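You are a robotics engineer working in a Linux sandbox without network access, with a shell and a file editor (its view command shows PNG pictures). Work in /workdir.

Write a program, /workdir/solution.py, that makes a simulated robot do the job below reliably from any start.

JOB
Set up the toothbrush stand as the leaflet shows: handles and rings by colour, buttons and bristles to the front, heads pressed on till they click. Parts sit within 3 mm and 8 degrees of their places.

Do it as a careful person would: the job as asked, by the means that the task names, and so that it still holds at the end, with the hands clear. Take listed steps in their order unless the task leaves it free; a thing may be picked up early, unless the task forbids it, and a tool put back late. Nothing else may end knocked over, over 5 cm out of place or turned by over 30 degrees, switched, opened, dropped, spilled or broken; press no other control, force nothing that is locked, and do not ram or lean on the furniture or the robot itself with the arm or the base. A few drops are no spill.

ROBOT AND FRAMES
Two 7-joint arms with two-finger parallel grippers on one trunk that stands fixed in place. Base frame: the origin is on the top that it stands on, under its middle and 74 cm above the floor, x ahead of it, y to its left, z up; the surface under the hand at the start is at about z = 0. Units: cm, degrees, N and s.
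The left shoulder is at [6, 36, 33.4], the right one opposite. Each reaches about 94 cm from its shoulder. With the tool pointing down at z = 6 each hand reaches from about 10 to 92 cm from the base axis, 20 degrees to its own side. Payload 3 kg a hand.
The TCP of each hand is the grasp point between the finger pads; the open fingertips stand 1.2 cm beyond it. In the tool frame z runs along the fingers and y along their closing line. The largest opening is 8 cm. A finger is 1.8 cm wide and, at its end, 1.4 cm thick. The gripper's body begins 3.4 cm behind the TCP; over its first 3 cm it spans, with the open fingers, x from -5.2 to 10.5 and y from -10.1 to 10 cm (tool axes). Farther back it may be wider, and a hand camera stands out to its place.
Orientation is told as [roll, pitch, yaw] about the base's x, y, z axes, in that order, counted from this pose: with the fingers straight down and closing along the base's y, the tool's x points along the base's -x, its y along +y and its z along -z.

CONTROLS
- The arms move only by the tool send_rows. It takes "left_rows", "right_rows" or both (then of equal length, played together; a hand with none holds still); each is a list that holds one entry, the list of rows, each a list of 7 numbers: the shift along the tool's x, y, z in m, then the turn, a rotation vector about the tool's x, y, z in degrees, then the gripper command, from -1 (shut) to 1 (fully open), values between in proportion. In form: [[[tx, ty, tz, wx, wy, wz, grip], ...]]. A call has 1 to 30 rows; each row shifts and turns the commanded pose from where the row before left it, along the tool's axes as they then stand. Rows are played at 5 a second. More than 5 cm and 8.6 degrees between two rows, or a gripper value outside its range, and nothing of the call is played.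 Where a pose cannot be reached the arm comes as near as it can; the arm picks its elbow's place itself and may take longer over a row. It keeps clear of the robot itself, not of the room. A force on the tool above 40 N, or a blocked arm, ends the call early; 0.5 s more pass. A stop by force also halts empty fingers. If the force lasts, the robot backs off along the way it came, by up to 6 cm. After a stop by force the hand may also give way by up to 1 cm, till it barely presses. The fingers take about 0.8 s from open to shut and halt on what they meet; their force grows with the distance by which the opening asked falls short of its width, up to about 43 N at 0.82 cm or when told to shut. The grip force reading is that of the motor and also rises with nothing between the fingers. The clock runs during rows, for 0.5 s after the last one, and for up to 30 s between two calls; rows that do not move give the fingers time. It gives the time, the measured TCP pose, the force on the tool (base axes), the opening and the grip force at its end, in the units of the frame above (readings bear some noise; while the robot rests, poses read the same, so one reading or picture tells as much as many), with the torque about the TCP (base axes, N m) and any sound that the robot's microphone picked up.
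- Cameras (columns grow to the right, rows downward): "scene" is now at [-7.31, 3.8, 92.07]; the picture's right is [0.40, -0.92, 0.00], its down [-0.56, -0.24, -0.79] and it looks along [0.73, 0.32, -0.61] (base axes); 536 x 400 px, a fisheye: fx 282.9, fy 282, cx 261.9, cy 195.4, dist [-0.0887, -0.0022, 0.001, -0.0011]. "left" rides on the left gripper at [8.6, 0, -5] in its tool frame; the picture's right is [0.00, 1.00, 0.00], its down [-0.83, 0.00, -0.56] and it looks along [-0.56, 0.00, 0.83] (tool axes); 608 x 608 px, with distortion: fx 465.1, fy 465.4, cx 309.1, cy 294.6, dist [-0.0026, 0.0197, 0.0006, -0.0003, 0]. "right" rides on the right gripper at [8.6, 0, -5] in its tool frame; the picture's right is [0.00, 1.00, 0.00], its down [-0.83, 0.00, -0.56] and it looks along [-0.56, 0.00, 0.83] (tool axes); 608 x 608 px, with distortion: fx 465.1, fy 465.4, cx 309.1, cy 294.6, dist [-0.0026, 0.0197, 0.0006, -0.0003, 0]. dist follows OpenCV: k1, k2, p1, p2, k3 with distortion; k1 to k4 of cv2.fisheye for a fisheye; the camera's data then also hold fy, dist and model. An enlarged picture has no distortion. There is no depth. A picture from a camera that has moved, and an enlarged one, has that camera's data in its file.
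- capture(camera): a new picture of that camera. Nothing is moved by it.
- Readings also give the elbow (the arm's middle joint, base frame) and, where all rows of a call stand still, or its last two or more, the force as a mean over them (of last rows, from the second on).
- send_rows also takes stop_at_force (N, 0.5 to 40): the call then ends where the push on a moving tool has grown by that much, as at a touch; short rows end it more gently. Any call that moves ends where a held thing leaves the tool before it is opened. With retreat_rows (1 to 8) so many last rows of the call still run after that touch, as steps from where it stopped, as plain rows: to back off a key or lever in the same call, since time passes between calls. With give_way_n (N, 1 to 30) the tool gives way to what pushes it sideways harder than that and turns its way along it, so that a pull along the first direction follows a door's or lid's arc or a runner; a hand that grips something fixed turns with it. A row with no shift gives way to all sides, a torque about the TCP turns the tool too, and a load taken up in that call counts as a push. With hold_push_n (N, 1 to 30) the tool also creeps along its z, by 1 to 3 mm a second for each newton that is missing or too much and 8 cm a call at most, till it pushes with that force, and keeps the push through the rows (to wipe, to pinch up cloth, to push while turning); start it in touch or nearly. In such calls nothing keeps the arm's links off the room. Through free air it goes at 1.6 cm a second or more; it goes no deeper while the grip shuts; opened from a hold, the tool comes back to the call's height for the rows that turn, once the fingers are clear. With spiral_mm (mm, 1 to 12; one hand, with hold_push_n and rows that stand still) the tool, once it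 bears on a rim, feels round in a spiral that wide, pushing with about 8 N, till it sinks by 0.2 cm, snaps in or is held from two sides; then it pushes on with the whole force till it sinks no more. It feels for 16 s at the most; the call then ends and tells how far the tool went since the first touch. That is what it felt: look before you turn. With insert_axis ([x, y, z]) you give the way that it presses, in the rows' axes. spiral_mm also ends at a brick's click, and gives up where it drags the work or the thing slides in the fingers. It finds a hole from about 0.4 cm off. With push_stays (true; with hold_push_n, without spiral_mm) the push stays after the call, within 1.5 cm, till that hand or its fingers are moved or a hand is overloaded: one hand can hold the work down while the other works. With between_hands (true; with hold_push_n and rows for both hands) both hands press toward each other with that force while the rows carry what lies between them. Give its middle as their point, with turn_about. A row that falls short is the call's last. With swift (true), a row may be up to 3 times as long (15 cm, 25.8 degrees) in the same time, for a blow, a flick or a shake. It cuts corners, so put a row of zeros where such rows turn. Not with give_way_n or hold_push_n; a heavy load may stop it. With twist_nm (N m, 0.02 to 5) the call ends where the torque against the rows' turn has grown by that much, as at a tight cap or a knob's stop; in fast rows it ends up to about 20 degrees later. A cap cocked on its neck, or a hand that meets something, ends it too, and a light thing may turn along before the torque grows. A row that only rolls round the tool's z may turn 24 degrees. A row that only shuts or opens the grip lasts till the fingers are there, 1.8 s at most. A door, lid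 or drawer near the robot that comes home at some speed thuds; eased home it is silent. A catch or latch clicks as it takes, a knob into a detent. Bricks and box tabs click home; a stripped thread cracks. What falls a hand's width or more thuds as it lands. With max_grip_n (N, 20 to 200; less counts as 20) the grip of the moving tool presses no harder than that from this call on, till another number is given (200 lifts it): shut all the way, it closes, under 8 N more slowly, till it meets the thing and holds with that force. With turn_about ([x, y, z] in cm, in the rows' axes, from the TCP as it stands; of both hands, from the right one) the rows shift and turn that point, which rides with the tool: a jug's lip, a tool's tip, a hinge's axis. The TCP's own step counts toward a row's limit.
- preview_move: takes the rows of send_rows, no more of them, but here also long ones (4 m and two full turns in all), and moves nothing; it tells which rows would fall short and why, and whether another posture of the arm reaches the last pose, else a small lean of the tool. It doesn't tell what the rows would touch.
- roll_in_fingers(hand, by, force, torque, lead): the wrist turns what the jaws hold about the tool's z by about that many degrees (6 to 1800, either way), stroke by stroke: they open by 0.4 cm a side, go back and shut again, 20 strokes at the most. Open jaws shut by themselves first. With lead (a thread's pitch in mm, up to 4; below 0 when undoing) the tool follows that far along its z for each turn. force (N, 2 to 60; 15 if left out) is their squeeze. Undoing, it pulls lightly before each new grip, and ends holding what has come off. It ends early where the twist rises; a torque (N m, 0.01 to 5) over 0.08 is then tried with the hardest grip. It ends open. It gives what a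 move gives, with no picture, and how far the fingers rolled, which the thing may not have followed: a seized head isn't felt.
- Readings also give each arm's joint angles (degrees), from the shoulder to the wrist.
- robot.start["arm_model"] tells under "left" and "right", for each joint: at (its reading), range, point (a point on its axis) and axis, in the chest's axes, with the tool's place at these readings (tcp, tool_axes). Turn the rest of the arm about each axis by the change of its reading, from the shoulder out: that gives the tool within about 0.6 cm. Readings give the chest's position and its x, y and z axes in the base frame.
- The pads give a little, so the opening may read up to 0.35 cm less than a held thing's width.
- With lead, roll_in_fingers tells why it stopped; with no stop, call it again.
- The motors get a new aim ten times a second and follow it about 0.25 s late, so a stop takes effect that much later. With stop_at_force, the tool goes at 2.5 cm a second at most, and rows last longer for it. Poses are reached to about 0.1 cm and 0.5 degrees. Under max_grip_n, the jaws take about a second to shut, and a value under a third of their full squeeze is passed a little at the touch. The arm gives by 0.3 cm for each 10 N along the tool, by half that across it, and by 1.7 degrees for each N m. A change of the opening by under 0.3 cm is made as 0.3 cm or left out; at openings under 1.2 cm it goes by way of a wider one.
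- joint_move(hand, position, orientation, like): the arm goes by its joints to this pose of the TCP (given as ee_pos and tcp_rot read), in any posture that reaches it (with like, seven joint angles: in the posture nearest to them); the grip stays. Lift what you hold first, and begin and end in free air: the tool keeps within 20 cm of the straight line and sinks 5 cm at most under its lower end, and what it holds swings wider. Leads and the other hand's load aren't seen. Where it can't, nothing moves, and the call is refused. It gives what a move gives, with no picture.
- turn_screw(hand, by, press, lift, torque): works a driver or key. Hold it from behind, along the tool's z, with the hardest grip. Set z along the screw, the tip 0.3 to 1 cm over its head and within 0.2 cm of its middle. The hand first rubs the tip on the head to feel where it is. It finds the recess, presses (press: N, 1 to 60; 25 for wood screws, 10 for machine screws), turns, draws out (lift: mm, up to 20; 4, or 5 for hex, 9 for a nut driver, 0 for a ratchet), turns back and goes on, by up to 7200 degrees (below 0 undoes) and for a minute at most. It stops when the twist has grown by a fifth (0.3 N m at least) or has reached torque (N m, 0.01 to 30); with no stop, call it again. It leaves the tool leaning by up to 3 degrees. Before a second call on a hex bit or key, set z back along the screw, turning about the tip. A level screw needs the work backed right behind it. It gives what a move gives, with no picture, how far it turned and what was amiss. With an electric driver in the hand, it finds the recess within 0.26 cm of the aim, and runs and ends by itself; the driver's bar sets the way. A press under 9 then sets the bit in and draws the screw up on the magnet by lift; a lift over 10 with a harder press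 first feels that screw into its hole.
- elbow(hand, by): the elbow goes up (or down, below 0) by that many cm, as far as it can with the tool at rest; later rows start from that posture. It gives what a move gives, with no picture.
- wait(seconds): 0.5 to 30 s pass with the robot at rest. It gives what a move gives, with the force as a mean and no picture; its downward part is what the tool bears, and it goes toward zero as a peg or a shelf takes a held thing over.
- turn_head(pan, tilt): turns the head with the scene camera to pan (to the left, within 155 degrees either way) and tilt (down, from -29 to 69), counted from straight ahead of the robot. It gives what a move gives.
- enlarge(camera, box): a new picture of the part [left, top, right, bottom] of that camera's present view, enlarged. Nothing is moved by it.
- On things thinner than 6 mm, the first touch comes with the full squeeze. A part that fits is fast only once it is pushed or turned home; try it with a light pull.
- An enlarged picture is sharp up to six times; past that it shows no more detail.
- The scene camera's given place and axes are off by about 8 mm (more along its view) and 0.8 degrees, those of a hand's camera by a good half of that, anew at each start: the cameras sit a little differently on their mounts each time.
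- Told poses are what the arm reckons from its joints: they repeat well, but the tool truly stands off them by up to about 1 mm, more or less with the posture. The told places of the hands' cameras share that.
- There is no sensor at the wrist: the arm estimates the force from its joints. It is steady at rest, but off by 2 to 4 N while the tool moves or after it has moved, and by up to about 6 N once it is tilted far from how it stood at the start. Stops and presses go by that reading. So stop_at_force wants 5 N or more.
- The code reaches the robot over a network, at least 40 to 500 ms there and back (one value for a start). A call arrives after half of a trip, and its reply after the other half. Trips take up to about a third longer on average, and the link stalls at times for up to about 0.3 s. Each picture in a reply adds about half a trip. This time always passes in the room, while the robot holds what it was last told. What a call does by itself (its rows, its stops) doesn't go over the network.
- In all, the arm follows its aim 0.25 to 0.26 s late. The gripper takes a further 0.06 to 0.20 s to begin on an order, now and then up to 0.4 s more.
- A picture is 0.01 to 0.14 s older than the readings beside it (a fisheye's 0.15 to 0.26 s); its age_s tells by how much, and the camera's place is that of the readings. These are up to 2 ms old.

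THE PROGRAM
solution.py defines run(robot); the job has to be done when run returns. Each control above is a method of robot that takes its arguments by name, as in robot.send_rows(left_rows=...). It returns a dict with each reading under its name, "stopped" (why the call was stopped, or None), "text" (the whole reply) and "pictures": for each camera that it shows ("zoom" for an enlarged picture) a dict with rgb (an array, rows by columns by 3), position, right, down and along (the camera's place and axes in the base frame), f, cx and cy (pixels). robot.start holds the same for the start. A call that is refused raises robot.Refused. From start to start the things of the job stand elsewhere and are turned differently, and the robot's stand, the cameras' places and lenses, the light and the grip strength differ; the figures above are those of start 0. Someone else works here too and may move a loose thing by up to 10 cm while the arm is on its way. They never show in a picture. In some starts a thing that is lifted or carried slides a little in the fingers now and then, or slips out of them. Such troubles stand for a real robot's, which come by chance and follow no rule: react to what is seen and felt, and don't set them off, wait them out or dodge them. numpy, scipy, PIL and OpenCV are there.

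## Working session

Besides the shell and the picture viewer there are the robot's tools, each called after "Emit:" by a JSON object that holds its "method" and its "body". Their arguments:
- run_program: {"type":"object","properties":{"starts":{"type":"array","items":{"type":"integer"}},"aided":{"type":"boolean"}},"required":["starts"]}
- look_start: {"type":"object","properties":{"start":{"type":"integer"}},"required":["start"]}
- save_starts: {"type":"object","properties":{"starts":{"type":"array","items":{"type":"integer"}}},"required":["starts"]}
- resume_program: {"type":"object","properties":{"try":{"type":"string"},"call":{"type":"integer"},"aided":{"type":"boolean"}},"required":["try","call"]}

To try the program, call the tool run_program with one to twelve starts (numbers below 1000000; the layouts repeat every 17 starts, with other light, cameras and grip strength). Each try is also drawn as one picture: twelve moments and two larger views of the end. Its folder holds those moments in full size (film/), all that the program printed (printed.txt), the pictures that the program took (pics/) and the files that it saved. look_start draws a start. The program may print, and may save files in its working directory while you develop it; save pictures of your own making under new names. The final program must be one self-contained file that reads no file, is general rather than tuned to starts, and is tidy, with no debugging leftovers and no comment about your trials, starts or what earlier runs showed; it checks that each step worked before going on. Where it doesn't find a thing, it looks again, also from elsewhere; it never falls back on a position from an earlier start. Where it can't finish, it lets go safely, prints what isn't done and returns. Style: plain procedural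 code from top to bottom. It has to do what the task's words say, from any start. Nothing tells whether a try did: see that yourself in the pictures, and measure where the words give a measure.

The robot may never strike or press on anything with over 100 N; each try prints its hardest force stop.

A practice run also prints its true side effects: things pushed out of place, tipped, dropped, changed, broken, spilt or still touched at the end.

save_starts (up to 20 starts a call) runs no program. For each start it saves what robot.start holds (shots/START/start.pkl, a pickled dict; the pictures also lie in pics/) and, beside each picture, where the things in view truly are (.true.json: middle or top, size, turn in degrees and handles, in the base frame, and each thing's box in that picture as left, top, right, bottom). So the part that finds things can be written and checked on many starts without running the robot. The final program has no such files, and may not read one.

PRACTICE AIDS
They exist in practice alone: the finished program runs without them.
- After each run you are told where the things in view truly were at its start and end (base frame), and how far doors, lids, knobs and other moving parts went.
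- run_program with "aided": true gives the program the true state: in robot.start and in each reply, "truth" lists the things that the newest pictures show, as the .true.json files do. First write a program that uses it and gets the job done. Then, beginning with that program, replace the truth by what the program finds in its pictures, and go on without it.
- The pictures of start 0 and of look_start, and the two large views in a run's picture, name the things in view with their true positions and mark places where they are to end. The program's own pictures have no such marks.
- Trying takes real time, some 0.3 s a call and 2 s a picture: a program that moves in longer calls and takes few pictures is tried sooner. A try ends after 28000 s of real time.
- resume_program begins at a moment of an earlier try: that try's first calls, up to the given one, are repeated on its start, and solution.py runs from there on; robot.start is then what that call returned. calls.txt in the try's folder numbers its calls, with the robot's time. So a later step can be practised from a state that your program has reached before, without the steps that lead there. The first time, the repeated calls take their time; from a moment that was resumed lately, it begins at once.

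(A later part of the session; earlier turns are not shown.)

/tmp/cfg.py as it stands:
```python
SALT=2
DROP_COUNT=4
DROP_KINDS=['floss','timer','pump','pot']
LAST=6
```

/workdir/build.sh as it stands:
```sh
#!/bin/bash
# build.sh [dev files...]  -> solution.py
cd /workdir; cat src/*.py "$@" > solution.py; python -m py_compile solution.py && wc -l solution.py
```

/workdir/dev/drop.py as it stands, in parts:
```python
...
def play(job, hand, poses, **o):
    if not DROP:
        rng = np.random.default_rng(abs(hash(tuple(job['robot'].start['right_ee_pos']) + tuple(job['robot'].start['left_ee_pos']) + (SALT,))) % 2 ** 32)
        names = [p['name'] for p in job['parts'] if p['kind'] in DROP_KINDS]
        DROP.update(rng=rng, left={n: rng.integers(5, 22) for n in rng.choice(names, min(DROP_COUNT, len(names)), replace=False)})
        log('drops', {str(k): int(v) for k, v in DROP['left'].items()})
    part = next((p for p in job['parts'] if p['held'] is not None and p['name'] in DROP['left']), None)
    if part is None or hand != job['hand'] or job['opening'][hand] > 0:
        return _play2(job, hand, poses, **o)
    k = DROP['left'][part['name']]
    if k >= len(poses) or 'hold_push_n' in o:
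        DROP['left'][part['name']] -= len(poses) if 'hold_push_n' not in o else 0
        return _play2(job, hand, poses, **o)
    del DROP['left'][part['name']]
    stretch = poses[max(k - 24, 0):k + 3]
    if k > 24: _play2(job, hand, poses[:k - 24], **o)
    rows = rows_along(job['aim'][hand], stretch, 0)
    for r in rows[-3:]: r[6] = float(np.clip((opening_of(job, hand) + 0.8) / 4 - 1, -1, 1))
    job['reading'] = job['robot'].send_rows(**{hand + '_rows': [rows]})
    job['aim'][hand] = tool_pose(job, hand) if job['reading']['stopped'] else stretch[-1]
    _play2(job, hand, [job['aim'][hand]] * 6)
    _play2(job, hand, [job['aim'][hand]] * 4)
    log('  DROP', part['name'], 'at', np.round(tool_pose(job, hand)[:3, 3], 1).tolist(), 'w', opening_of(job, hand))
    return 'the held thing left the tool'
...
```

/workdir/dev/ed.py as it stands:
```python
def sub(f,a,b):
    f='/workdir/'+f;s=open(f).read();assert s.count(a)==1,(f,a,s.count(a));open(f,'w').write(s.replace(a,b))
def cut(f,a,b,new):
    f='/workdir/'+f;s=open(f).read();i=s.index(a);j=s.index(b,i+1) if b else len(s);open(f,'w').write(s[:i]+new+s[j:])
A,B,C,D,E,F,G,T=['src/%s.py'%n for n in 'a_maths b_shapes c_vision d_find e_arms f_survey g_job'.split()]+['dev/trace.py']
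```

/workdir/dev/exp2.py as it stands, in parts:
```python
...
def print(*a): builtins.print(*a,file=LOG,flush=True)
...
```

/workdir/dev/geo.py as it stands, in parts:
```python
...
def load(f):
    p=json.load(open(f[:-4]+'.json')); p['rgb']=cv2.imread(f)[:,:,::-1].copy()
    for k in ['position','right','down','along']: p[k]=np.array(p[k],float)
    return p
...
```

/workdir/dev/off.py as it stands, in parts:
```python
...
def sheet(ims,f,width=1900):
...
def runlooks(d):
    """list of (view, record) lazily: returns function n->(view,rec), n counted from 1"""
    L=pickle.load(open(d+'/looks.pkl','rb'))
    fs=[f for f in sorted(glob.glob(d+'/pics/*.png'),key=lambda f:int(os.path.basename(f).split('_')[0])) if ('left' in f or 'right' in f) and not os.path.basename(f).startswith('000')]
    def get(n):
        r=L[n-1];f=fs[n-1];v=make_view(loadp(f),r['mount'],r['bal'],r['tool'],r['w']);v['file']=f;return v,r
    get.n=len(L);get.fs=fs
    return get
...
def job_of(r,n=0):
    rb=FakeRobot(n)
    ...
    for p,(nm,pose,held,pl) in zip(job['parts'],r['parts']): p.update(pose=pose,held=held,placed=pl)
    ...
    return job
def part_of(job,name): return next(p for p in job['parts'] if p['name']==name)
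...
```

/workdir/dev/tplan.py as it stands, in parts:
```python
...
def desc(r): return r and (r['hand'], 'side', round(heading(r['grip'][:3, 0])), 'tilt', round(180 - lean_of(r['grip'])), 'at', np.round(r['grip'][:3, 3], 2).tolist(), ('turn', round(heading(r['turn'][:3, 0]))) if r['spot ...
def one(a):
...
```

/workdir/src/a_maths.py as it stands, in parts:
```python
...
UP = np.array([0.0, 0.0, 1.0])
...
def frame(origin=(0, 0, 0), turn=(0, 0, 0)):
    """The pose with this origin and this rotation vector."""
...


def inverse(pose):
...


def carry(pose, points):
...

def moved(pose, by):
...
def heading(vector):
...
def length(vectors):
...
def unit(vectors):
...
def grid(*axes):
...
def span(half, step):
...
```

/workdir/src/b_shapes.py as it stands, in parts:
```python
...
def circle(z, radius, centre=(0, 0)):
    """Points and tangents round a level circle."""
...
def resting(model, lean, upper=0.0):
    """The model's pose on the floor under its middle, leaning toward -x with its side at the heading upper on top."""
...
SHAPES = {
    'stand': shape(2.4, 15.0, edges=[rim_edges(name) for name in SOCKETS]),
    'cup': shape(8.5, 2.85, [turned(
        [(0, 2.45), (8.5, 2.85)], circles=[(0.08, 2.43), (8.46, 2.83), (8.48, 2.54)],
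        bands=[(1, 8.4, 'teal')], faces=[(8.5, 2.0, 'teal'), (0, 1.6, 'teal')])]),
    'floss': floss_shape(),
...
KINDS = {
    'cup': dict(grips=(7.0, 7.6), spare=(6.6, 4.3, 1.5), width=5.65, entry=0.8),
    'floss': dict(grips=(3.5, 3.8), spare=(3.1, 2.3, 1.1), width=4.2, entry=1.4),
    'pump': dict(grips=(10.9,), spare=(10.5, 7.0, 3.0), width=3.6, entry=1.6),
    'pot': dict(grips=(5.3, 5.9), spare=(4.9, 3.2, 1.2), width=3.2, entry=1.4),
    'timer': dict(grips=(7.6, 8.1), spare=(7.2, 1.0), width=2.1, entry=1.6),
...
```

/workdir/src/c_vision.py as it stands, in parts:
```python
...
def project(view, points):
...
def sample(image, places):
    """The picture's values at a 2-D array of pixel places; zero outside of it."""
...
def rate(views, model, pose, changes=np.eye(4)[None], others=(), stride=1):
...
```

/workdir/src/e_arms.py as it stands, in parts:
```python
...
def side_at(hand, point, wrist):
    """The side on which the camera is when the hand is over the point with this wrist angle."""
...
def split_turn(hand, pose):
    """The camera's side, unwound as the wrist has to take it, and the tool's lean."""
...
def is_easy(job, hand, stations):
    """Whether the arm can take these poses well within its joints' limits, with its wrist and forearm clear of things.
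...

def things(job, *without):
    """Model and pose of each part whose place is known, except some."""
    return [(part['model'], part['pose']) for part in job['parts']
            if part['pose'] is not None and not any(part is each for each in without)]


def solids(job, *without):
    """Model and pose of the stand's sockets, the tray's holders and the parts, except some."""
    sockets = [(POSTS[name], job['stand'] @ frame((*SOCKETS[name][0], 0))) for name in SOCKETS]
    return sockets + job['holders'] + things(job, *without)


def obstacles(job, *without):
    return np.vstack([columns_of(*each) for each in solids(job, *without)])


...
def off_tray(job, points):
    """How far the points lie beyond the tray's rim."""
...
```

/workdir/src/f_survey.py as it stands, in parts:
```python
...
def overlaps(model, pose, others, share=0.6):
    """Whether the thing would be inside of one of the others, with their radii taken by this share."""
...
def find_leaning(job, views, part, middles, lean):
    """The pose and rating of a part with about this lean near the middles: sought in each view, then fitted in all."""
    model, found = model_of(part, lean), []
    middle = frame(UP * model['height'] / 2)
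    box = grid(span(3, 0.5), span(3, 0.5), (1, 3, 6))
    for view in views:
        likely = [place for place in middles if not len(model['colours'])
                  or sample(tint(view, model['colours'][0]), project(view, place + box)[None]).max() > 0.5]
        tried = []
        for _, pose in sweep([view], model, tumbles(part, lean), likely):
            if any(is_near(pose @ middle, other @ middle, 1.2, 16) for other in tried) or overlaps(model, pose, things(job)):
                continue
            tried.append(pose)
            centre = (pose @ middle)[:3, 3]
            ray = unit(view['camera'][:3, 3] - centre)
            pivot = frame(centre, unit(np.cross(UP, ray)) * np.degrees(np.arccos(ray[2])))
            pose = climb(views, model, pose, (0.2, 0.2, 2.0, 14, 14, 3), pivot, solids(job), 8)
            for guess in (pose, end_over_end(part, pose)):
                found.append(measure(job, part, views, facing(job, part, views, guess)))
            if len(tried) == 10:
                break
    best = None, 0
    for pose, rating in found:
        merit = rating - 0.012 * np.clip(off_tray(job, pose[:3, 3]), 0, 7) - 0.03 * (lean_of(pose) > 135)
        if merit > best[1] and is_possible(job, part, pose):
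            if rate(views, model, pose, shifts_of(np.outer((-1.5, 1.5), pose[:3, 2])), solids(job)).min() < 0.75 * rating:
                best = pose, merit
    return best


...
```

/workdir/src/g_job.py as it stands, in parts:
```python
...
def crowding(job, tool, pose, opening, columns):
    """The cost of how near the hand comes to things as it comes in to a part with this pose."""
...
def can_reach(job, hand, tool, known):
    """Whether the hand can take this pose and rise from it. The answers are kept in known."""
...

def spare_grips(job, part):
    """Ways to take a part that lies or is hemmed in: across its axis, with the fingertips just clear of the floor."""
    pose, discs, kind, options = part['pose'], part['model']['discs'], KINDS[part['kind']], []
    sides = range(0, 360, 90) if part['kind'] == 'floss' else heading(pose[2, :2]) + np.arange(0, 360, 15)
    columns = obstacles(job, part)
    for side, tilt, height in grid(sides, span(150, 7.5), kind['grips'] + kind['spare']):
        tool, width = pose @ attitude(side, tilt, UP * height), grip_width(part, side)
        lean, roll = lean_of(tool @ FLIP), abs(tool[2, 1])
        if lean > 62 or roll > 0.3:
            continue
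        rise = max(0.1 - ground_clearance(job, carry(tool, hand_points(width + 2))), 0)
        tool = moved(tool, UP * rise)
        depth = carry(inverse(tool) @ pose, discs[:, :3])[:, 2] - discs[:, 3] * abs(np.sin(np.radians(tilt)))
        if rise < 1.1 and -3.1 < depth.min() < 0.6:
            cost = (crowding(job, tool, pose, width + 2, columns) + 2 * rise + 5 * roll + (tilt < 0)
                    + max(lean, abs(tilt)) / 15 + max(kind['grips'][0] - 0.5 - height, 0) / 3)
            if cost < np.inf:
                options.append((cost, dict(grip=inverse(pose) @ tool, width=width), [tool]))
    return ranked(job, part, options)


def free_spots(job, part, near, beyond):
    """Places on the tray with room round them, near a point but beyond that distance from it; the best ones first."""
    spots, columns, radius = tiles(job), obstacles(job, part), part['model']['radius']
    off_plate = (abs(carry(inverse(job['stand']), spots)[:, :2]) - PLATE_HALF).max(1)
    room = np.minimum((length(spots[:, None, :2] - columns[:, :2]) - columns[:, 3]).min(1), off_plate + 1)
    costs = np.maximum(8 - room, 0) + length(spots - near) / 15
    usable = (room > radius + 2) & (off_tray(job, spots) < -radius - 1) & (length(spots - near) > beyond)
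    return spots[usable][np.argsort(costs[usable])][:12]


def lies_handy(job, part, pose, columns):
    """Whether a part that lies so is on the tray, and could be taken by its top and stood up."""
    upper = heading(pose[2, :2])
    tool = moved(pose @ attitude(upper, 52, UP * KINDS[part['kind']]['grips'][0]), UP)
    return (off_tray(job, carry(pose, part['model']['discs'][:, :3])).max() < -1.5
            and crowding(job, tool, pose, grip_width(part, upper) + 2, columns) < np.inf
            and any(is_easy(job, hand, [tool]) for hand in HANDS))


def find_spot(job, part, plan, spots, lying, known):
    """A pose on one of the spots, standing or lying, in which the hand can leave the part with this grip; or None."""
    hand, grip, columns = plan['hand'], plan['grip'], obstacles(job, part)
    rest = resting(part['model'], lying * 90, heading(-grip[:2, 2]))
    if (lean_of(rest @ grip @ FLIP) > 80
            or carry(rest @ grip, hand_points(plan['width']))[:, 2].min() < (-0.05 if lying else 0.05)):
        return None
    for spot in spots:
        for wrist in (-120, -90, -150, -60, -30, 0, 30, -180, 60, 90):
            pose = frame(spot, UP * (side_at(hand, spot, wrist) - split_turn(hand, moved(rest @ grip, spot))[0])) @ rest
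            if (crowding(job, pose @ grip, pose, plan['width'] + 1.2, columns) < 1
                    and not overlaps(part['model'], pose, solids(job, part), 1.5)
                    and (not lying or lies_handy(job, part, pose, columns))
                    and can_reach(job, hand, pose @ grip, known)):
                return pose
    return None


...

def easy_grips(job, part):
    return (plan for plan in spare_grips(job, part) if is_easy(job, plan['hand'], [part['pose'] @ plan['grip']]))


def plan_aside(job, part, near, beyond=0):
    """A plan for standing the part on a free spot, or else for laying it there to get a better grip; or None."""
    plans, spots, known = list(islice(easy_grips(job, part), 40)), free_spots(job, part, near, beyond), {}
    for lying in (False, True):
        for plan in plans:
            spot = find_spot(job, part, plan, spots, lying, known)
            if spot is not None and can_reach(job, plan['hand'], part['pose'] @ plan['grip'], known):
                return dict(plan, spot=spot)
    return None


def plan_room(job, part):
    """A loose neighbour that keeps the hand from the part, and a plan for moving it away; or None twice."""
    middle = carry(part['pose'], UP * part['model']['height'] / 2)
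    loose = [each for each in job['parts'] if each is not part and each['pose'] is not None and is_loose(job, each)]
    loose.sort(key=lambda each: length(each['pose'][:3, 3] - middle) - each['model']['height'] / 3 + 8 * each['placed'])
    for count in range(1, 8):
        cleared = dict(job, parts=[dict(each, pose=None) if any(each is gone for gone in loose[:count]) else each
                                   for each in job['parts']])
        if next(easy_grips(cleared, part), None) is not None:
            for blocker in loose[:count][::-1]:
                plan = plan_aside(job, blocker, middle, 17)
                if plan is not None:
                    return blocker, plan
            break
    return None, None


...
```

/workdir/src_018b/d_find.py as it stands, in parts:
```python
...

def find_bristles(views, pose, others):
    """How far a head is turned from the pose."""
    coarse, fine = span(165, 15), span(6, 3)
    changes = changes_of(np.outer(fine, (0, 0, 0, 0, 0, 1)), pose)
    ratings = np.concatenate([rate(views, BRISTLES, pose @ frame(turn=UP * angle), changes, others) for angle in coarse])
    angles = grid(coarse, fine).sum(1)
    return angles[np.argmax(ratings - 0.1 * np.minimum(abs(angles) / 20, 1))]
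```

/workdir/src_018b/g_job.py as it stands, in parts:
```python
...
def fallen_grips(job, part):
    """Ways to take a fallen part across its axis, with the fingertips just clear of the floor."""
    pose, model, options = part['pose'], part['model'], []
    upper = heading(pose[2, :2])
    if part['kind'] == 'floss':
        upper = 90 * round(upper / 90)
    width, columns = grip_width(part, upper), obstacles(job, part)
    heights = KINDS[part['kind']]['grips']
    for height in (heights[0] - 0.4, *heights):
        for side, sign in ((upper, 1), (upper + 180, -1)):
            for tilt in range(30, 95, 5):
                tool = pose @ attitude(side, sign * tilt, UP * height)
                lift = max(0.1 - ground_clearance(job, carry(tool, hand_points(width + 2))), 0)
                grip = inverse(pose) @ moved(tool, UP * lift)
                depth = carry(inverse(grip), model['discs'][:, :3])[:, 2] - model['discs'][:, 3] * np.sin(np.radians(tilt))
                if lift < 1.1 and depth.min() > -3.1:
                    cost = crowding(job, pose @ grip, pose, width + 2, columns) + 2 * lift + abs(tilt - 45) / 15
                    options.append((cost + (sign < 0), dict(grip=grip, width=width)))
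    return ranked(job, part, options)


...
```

```bash
cd /workdir && cat > /tmp/e4.py <<'EOF'
exec(open('/workdir/dev/ed.py').read())
sub(G,"def spare_grips(job, part):","def spare_grips(job, part, tilts):")
sub(G,"grid(sides, span(150, 7.5), kind","grid(sides, tilts, kind")
cut(G,"def easy_grips(","def plan_aside","")
cut(G,"def lies_handy(","def find_spot",'''def lies_handy(job, part, pose):
    """Whether the part, if it lay so, would be on the tray and could be taken by its top and stood up."""
    top = KINDS[part['kind']]['grips'][0] - 0.6
    return (off_tray(job, carry(pose, part['model']['discs'][:, :3])).max() < -1.5
            and any(plan['grip'][2, 3] > top for plan in easy_grips(without(job, [part]), dict(part, pose=pose), [45])))


''')
sub(G,"def free_spots(",'''def easy_grips(job, part, tilts=span(150, 7.5)):
    return (plan for plan in spare_grips(job, part, tilts) if is_easy(job, plan['hand'], [part['pose'] @ plan['grip']]))


def without(job, parts):
    """The job as it would stand with these parts out of the way."""
    return dict(job, parts=[each for each in job['parts'] if not any(each is gone for gone in parts)])


def free_spots(''')
sub(G,"lies_handy(job, part, pose, columns))\n                    and can_reach(job, hand, pose @ grip, known)):","lies_handy(job, part, pose))\n                    and can_reach(job, hand, pose @ grip, known)):")
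cut(G,"        cleared = dict(job","            for blocker in","        if any(easy_grips(without(job, loose[:count]), part)):\n")
for a,b in (("def things(job, *without):","def things(job, *left_out):"),("for each in without)]","for each in left_out)]"),("def solids(job, *without):","def solids(job, *left_out):"),("things(job, *without)\n","things(job, *left_out)\n"),("def obstacles(job, *without):","def obstacles(job, *left_out):"),("solids(job, *without)])","solids(job, *left_out)])")): sub(E,a,b)
EOF
python /tmp/e4.py; cat > /tmp/t1.py <<'EOF'
exec(open('/workdir/dev/tplan.py').read().split("if __name__")[0])
print(one(('/workdir/runs/019_start235','pot',57)))
print(one(('/workdir/runs/018_start207','green handle',55)))
EOF
python /tmp/t1.py; grep -E "look#|held#" runs/019_start221/log.txt | sed -n 5,14p | cut -c1-170;  grep -E "SEARCH timer" -B4 -A5 runs/019_start236/log.txt runs/019_start223/log.txt| cut -c1-170
```

```text
_start235 pot [56.08, -2.75, 2.48] yaw 109.8 lean 90.0
     pot ('left', 'side', -9, 'tilt', 68, 'at', [0.09, -0.01, 3.2], ('spot', '[53.64, -0.69, 2.56] yaw 169.8 lean 90.0')) 5s
     pot ('right', 'side', 171, 'tilt', 68, 'at', [0.0, -0.0, 4.9], ('spot', '[53.07, -3.84, 0.96] yaw -166.9 lean 0.0')) 6s
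     pot ('right', 'side', 15, 'tilt', 0, 'at', [0.0, 0.0, 5.3], ('turn', 0)) 7s
_start207 green handle [40.71, -13.61, 2.67] yaw 162.8 lean 97.1
     blue head ('right', 'side', -36, 'tilt', 0, 'at', [-0.0, 0.0, 3.9], ('spot', '[62.07, -5.93, 0.88] yaw 3.8 lean 0.0')) 14s
     first cup ('right', 'side', -75, 'tilt', 0, 'at', [0.0, -0.0, 7.6], ('spot', '[62.07, 6.07, 0.88] yaw 51.9 lean 0.0')) 26s
     green head ('right', 'side', -131, 'tilt', 0, 'at', [0.0, 0.0, 3.9], ('spot', '[50.07, -17.93, 0.88] yaw 93.4 lean 0.0')) 31s
     green head ('right', 'side', 135, 'tilt', 0, 'at', [0.0, 0.0, 3.9], ('spot', '[50.07, -17.93, 0.88] yaw -172.7 lean 0.0')) 32s
     green head ('right', 'side', 45, 'tilt', 0, 'at', [0.0, -0.0, 3.9], ('spot', '[50.07, -17.93, 0.88] yaw -82.7 lean 0.0')) 32s
     green head ('right', 'side', 0, 'tilt', 0, 'at', [0.0, 0.0, 3.9], ('spot', '[50.07, -17.93, 0.88] yaw -37.7 lean 0.0')) 32s
 244.9   look#25 [60.63, -2.94, 0.9] y-1.4 l0.1 0.77 | T [-0.0, -0.1, 0.0] y90.0 l0
 324.4   look#30 [54.76, 3.26, 1.83] y8.7 l91.5 0.76 | T [0.0, -0.0, -0.1] y89.0 l90
 339.2   held#32 [-0.0, 0.06, 0.03] [-0.2, -0.0, -0.3] 0.59 w 4.13  | T [-0.0, -0.1, -0.1] y51.0 l88
 370.6   look#33 [56.42, -4.64, 1.56] y-141.4 l89.9 0.78 | T [-0.0, -0.0, 0.1] y51.0 l90
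 390.3   held#35 [0.02, 0.01, 0.14] [0.3, 0.0, 0.0] 0.51 w 4.2  | T [-0.1, -0.2, 0.0] y151.0 l0
 407.3   look#36 [62.21, -2.16, 0.76] y-119.2 l0.1 0.79 | T [-0.0, 0.1, 0.1] y151.0 l0
 422.8   held#38 [0.04, 0.03, 0.04] [-0.1, 0.1, 0.0] 0.62 w 4.2  | T [-0.1, 0.0, 0.2] y-90.0 l0
 457.7   look#40 [61.72, 35.05, 0.93] y0.1 l0.1 0.83 | T [-0.1, -0.0, -0.0] y90.0 l0
 524.4   look#45 [56.32, 21.49, 0.94] y-0.7 l0.1 0.85 | T [-0.1, 0.0, -0.0] y87.0 l0
 541.6   held#47 [0.04, -0.01, -0.01] [-0.1, -0.1, 0.0] 0.80 w 3.56  | T [-0.2, -0.0, 0.0] y87.0 l0
runs/019_start236/log.txt- 540.8   recheck #55 3 views
runs/019_start236/log.txt- 540.8   check#55 False [0.09, -0.06, -0.03] yaw 0.0 lean 0.3 0.02 | T [10.1, -4.5, -4.6] y45.0 l90 <<<
runs/019_start236/log.txt- 540.8   fallen? timer 0 [55.45, 4.82, 2.6] y-14.7 l20.7 0.07 5s  | T [0.8, -3.0, -4.6] y45.0 l90 <<<
runs/019_start236/log.txt- 540.8   fallen? timer 90 [60.74, -0.63, 1.98] y-113.1 l89.5 0.68 26s  | T [-0.0, -0.0, -0.0] y45.0 l90
runs/019_start236/log.txt: 540.8   SEARCH timer [60.74, -0.63, 1.98] y-113.1 l89.5 33s
runs/019_start236/log.txt- 540.8 == timer AGAIN
runs/019_start236/log.txt- 577.4   plan ('right', 'side', -179, 'tilt', 105, 'at', [0.38, 0.01, 7.2], ('spot', '[57.45, -3.5, 1.93] y-85.7 l90.0')) 1.5s
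runs/019_start236/log.txt- 585.7   look#56 [60.73, -0.73, 1.88] y-147.7 l90.3 0.74 | T [-0.0, 0.1, 0.1] y45.0 l90
runs/019_start236/log.txt- 589.5     mv r [55.69, 4.41, 2.22] err [-0.07, 0.02, 0.09] F [-2.0, -0.3, 0.6] w 4.14 [30, 44, 7, 102, 17, 38, -112] ['stop_at_force'] stopped 
runs/019_start236/log.txt- 589.5   pre#57 [-0.01, -0.0, 0.03] 0.67
--
runs/019_start223/log.txt- 653.7   recheck #67 3 views
runs/019_start223/log.txt- 653.7   check#67 False [0.1, 0.12, 0.02] yaw 0.0 lean 0.2 0.06 | T [6.8, -0.0, -3.9] y69.0 l102 <<<
runs/019_start223/log.txt- 653.7   fallen? timer 0 [59.27, 7.7, 2.37] y-3.5 l8.4 0.10 9s  | T [-4.0, 0.3, -3.8] y69.0 l102 <<<
runs/019_start223/log.txt- 653.7   fallen? timer 90 [59.71, 7.53, 1.87] y19.9 l77.2 0.63 26s  | T [-0.0, -0.1, -0.0] y69.0 l102 <<<
runs/019_start223/log.txt: 653.7   SEARCH timer [59.71, 7.53, 1.87] y19.9 l77.2 38s
runs/019_start223/log.txt- 653.7 == timer AGAIN
runs/019_start223/log.txt- 653.7   plan ('left', 'side', 171, 'tilt', 75, 'at', [0.17, -0.03, 7.24], ('spot', '[58.16, 2.01, 0.86] y65.5 l0.0')) 4.2s
runs/019_start223/log.txt- 688.5   look#68 [59.73, 7.55, 1.94] y20.5 l77.5 0.79 | T [-0.1, -0.1, -0.1] y69.0 l102 <<<
runs/019_start223/log.txt- 692.4     mv l [52.91, 9.28, 3.68] err [-0.03, -0.01, -0.04] F [1.8, -1.5, -0.8] w 4.11 [-1, 34, 27, 127, -38, 25, 43] ['stop_at_force']  
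runs/019_start223/log.txt- 692.4   pre#69 [-0.06, 0.0, 0.04] 0.74
```

```bash
cd /workdir && cat > /tmp/t1.py <<'EOF'
exec(open('/workdir/dev/tplan.py').read().split("if __name__")[0])
import collections
L=pickle.load(open('/workdir/runs/018_start207/looks.pkl','rb'))
job=job_of(L[55]);p=part_of(job,'green handle');part_of(job,'blue head')['pose']=frame((62.07,-5.93,.88))
spots=free_spots(job,p,p['pose'][:3,3],0);print(np.round(spots).tolist())
plans=list(islice(easy_grips(job,p),40));print([desc(dict(q,spot=np.eye(4)))[:7] for q in plans[:5]],len(plans))
plan=plans[0];hand,grip,columns=plan['hand'],plan['grip'],obstacles(job,p)
rest=resting(p['model'],90,heading(-grip[:2,2]))
for spot in spots:
    o=''
    for wrist in (-120, -90, -150, -60, -30, 0, 30, -180, 60, 90):
        pose = frame(spot, UP * (side_at(hand, spot, wrist) - split_turn(hand, moved(rest @ grip, spot))[0])) @ rest
        o+=' %4d:'%heading(pose[:3,2])+('c' if crowding(job, pose @ grip, pose, plan['width'] + 1.2, columns) >= 1 else 'o' if overlaps(p['model'], pose, solids(job, p), 1.5) else 't' if off_tray(job, carry(pose, p['model']['discs'][:, :3])).max() > -1.5 else 'h' if not lies_handy(job,p,pose) else 'r' if not can_reach(job,hand,pose@grip,{}) else 'OK')
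    print(np.round(spot[:2]),o)
EOF
python /tmp/t1.py
```

```text
[[62.0, 6.0, 1.0], [62.0, 2.0, 1.0], [42.0, 26.0, 1.0], [50.0, -18.0, 1.0], [42.0, 30.0, 1.0], [42.0, 34.0, 1.0], [54.0, -18.0, 1.0], [42.0, 38.0, 1.0], [58.0, 2.0, 1.0], [58.0, 6.0, 1.0], [42.0, 22.0, 1.0], [58.0, 10.0, 1.0]]
[('right', 'side', 177, 'tilt', 98, 'at', [0.18, -0.01, 4.98]), ('left', 'side', 177, 'tilt', 98, 'at', [0.18, -0.01, 4.98]), ('right', 'side', 177, 'tilt', 105, 'at', [0.29, -0.01, 4.96]), ('left', 'side', 177, 'tilt', 105, 'at', [0.29, -0.01, 4.96])] 4
[62.  6.]   156:c  126:c -173:c   96:c   66:c   36:c    6:c -143:c  -23:c  -53:t
[62.  2.]   154:c  124:c -175:c   94:c   64:t   34:c    4:c -145:c  -25:c  -55:c
[42. 26.]   179:c  149:c -150:c  119:c   89:c   59:c   29:c -120:c    0:c  -30:c
[ 50. -18.]   142:c  112:c  172:c   82:c   52:c   22:c   -7:c -157:c  -37:c  -67:c
[42. 30.]  -178:c  151:c -148:c  121:c   91:c   61:c   31:c -118:c    1:c  -28:c
[42. 34.]  -177:c  152:c -147:c  122:c   92:c   62:c   32:c -117:c    2:c  -27:c
[ 54. -18.]   140:c  110:c  170:o   80:c   50:c   20:c   -9:c -159:o  -39:c  -69:c
[42. 38.]  -175:c  154:c -145:c  124:c   94:c   64:c   34:c -115:c    4:c  -25:c
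[58.  2.]   156:c  126:c -173:c   96:c   66:c   36:c    6:c -143:h  -23:c  -53:c
[58.  6.]   158:o  128:h -171:c   98:c   68:c   38:c    8:c -141:h  -21:c  -51:c
[42. 22.]   178:c  148:c -151:c  118:c   88:c   58:c   28:c -121:c   -1:c  -31:c
[58. 10.]   161:c  131:c -168:c  101:c   71:c   41:c   11:c -138:o  -18:c  -48:c
```

```bash
cd /workdir && cat > /tmp/t3.py <<'EOF'
exec(open('/workdir/dev/off.py').read())
I=[]
for d,name,ns in (('019_start221','floss',(28,29,30,33,36)),('019_start223','timer',(66,67,68)),('019_start236','timer',(54,56,59,62))):
    g=runlooks('/workdir/runs/'+d)
    for n in ns:
        v,r=g(n);job=job_of(r);p=part_of(job,name);P=p['pose']
        if P is None: P=part_of(job_of(g({'019_start221':30,'019_start223':68,'019_start236':56}[d])[1]),name)['pose']
        X=project(v,carry(P,p['model']['discs'][:,:3]));c=X.mean(0);h=max(np.ptp(X,axis=0).max()*.7,45)
        M=np.array([[150/h,0,150-c[0]*150/h],[0,150/h,150-c[1]*150/h]])
        im=cv2.warpAffine(np.clip((v['tone']-25)*1.3,0,255).astype(np.uint8),M,(300,300),flags=cv2.INTER_CUBIC)
        q=M@np.r_[project(v,carry(P,UP*p['model']['height'])),1];cv2.circle(im,tuple(int(a) for a in q),4,(255,255,0),-1)
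        I.append(im[::-1,::-1])
sheet(I,'/workdir/view/f.png',1250)
EOF
python /tmp/t3.py
```

```text
(no output)
```

View /workdir/view/f.png

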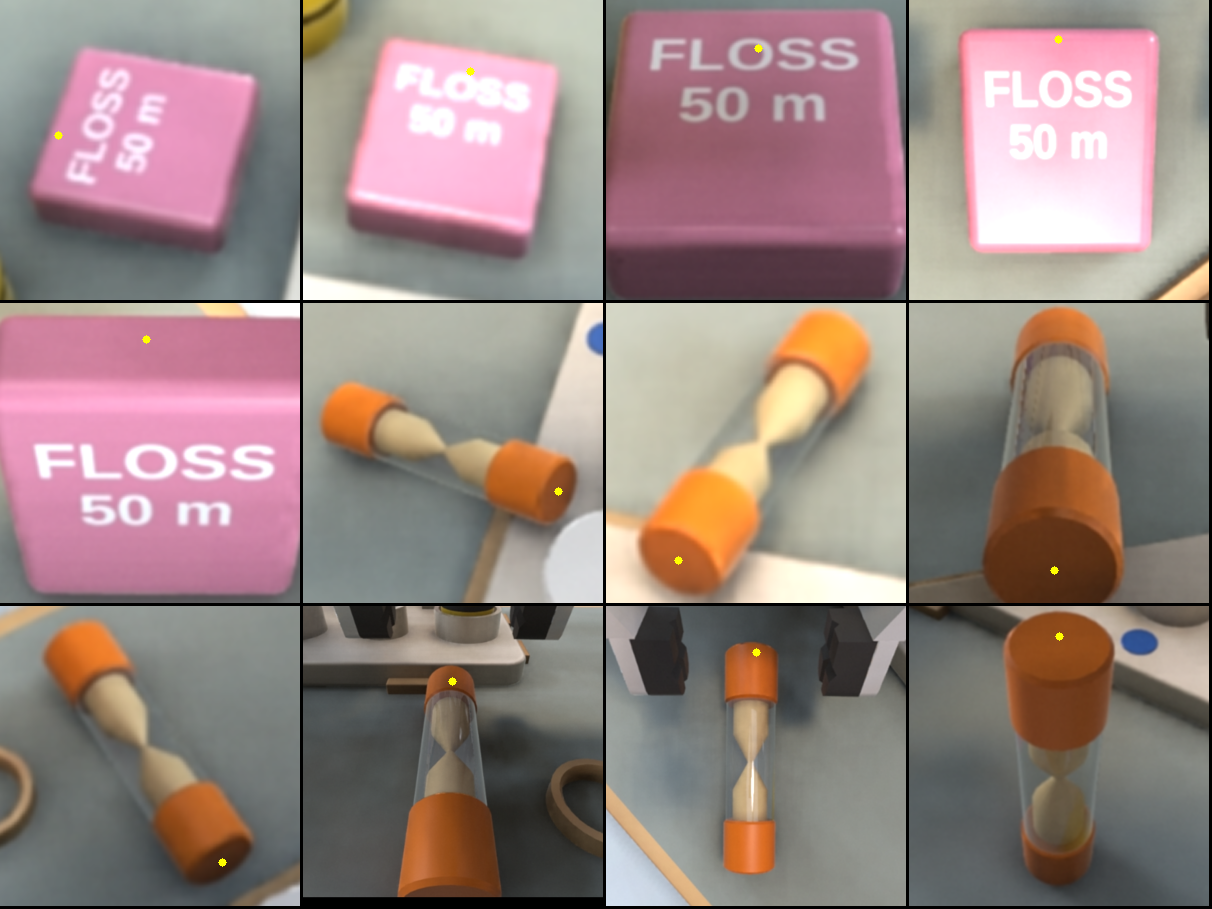

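```bash
cd /workdir && cat > /tmp/e5.py <<'EOF'
exec(open('/workdir/dev/ed.py').read())
sub(D,"def find_bristles(",'''def lettering(views, pose):
    """How much busier the floss case looks where its name is printed than at that height from its other end."""
    total = 0
    for view in views:
        facing = unit(carry(inverse(pose), view['camera'][:3, 3]))[0]
        bands = [grid([0.8 * np.sign(facing)], span(1.4, 0.1), z + span(0.3, 0.1)) for z in (3.3, 1.2)]
        name, blank = length(sample(view['flow'], project(view, carry(pose, bands)))[..., :2]).mean(1)
        total += (name - blank) * (abs(facing) > 0.3) / len(views)
    return total


def find_bristles(''')
sub(D,"        facing = unit(carry(inverse(pose), view['camera'][:3, 3]))[0]\n        bands = [grid([0.8 * np.sign(facing)]","        squarely = unit(carry(inverse(pose), view['camera'][:3, 3]))[0]\n        bands = [grid([0.8 * np.sign(squarely)]")
sub(D,"(abs(facing) > 0.3)","(abs(squarely) > 0.3)")
sub(F,"        if merit > best[1] and","        if part['kind'] == 'floss':\n            merit += 0.25 * lettering(views, pose)\n        if merit > best[1] and")
sub(G,"[np.argsort(costs[usable])][:12]","[np.argsort(costs[usable])][:28]")
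sub(G,"plan_aside(job, blocker, middle, 17)","plan_aside(job, blocker, middle, max(17, length(blocker['pose'][:3, 3] - middle) + 6))")
EOF
python /tmp/e5.py; cat > /tmp/t3.py <<'EOF'
exec(open('/workdir/dev/off.py').read())
g=runlooks('/workdir/runs/019_start221');P=part_of(job_of(g(31)[1]),'floss')['pose']
V=[g(n)[0] for n in (27,28,29)];m=frame(UP*2.3)
for a in (0,90,180,270): Q=P@m@frame(turn=(a,0,0))@inverse(m);print(a,[round(lettering([v],Q),2) for v in V],rate(V,SHAPES['floss'],Q))
for s in (228,224,223,235):
    g=runlooks('/workdir/runs/019_start%d'%s);P=part_of(job_of(g(31)[1]),'floss')['pose'];V=[g(n)[0] for n in (27,28,29)]
    if P is not None: print(s,[round(lettering([v],P),2) for v in V])
EOF
python /tmp/t3.py; python dev/tsearch.py 019_start221:29:floss 018_start211:84:blue_head;  cat > /tmp/t1.py <<'EOF'
exec(open('/workdir/dev/tplan.py').read().split("if __name__")[0])
print(one(('/workdir/runs/018_start207','green handle',55)))
EOF
python /tmp/t1.py; grep -n "SEARCH.*head" -B8 runs/018_start211/log.txt | grep -E "recheck|SEARCH"
```

```text
0 [np.float32(0.65), np.float32(0.64), np.float32(0.55)] [0.80403233]
90 [np.float32(0.09), np.float32(0.03), np.float32(0.02)] [0.64468292]
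180 [np.float32(-0.67), np.float32(-0.61), np.float32(-0.53)] [0.80403233]
270 [np.float32(-0.03), np.float32(0.03), np.float32(0.04)] [0.64468292]
228 [np.float32(0.0), np.float32(0.0), np.float32(0.03)]
224 [np.float32(0.0), np.float32(-0.02), np.float32(0.0)]
223 [np.float32(0.0), np.float32(0.0), np.float32(-0.03)]
019_start221:29:floss
     0 0.41 [56.5, 4.1, 4.1] l19 19s (no truth)
    90 0.98 [57.2, 3.2, 1.7] l94 27s T[57.1, 3.2, 1.7] l90 *
018_start211:84:blue_head
     0 0.51 [51.7, -27.9, 4.4] l0 21s (no truth)
    90 0.41 [52.1, -16.2, 3.7] l85 43s (no truth)
   180 0.43 [51.6, -27.8, 3.9] l1 23s (no truth)
    60 0.51 [45.5, -40.1, 3.2] l57 29s (no truth) *
    25 0.39 [51.8, -5.9, 6.1] l30 30s (no truth)
_start207 green handle [40.71, -13.61, 2.67] yaw 162.8 lean 97.1
     blue head ('right', 'side', -36, 'tilt', 0, 'at', [-0.0, 0.0, 3.9], ('spot', '[62.07, -5.93, 0.88] yaw 3.8 lean 0.0')) 16s
     first cup ('right', 'side', -75, 'tilt', 0, 'at', [0.0, -0.0, 7.6], ('spot', '[62.07, 6.07, 0.88] yaw 51.9 lean 0.0')) 39s
     green head ('right', 'side', -131, 'tilt', 0, 'at', [0.0, 0.0, 3.9], ('spot', '[42.07, 26.07, 0.88] yaw -19.0 lean 0.0')) 61s
     red handle ('right', 'side', -119, 'tilt', 15, 'at', [0.0, 0.0, 11.85], ('spot', '[42.07, 38.07, 0.88] yaw 63.1 lean 0.0')) 49s
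     green handle ('left', 'side', 177, 'tilt', 98, 'at', [0.18, -0.01, 4.98], ('spot', '[57.08, -20.58, 2.23] yaw 69.3 lean 90.0')) 11s
     green handle ('right', 'side', -3, 'tilt', 45, 'at', [0.27, -0.01, 11.85], ('spot', '[50.07, -17.93, 0.88] yaw -34.9 lean 0.0')) 3s
218- 766.0   recheck #92 3 views
220: 766.0   SEARCH blue head [51.83, -20.21, 2.3] y4.0 l0.1 3s
```

```bash
cd /workdir && grep -n -E "DROP|recheck|SEARCH" runs/018_start211/log.txt | cut -c1-120; python dev/tsearch.py 018_start211:92:blue_head 018_start211:84:blue_head
```

```text
24: 182.0   DROP second cup at [41.5, 25.0, 11.2] w 0.0
28: 199.7   recheck #25 3 views
30: 199.7   SEARCH second cup [41.56, 25.01, 0.92] y0.0 l0.1 2s
68: 335.0   DROP pot at [60.6, -2.1, 8.8] w 0.0
72: 364.1   recheck #42 3 views
74: 364.1   SEARCH pot [60.61, -1.94, 0.89] y0.0 l0.2 2s
103: 466.0   DROP red handle at [44.7, -30.6, 27.2] w 0.0
106: 483.0   recheck #55 3 views
108: 483.0   SEARCH red handle [41.55, -35.46, 0.9] y1.2 l0.1 3s
215: 748.8   DROP blue head at [51.4, -16.5, 27.6] w 0.0
218: 766.0   recheck #92 3 views
220: 766.0   SEARCH blue head [51.83, -20.21, 2.3] y4.0 l0.1 3s
018_start211:92:blue_head
     0 0.40 [51.8, -20.4, 5.7] l3 22s (no truth) *
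    90 0.36 [71.7, -20.6, 0.6] l83 43s (no truth)
   180 0.28 [51.1, -12.6, 5.4] l13 23s (no truth)
    60 0.28 [70.2, -13.8, 4.4] l127 32s (no truth)
    25 0.24 [51.4, -11.9, 5.3] l21 30s (no truth)
018_start211:84:blue_head
     0 0.51 [51.7, -27.9, 4.4] l0 21s (no truth)
    90 0.41 [52.1, -16.2, 3.7] l85 43s (no truth)
   180 0.43 [51.6, -27.8, 3.9] l1 22s (no truth)
    60 0.51 [45.5, -40.1, 3.2] l57 29s (no truth) *
    25 0.39 [51.8, -5.9, 6.1] l30 30s (no truth)
```

View /workdir/view/f.png

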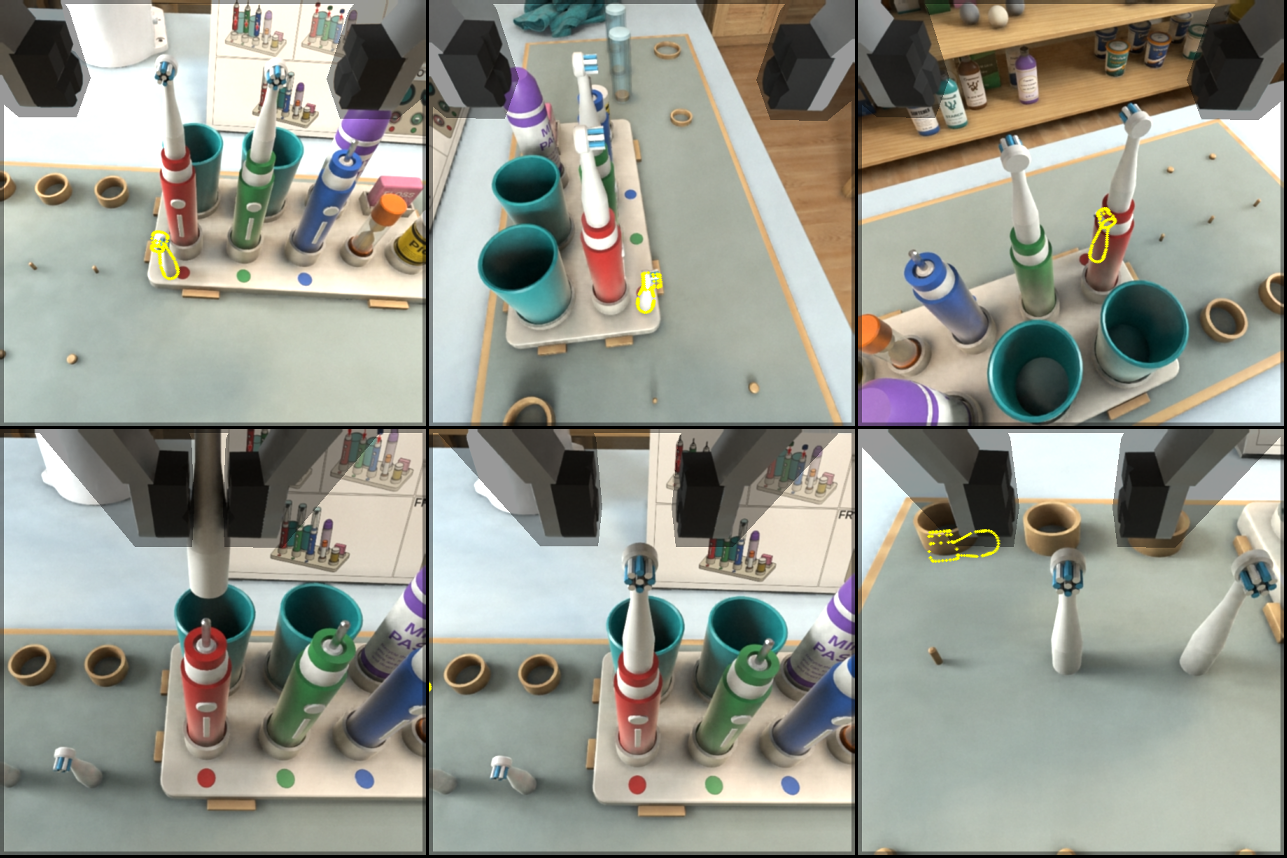

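```bash
cd /workdir && printf "SALT=3\nDROP_COUNT=5\nDROP_KINDS=['handle','ring','head','cover','cup']\nLAST=18\n" > /tmp/cfg.py && sed -i 's/rng.integers(5, 22)/rng.integers(3, 30)/' dev/drop.py && ./build.sh dev/trace.py /tmp/cfg.py dev/drop.py
```

```text
1918 solution.py
```

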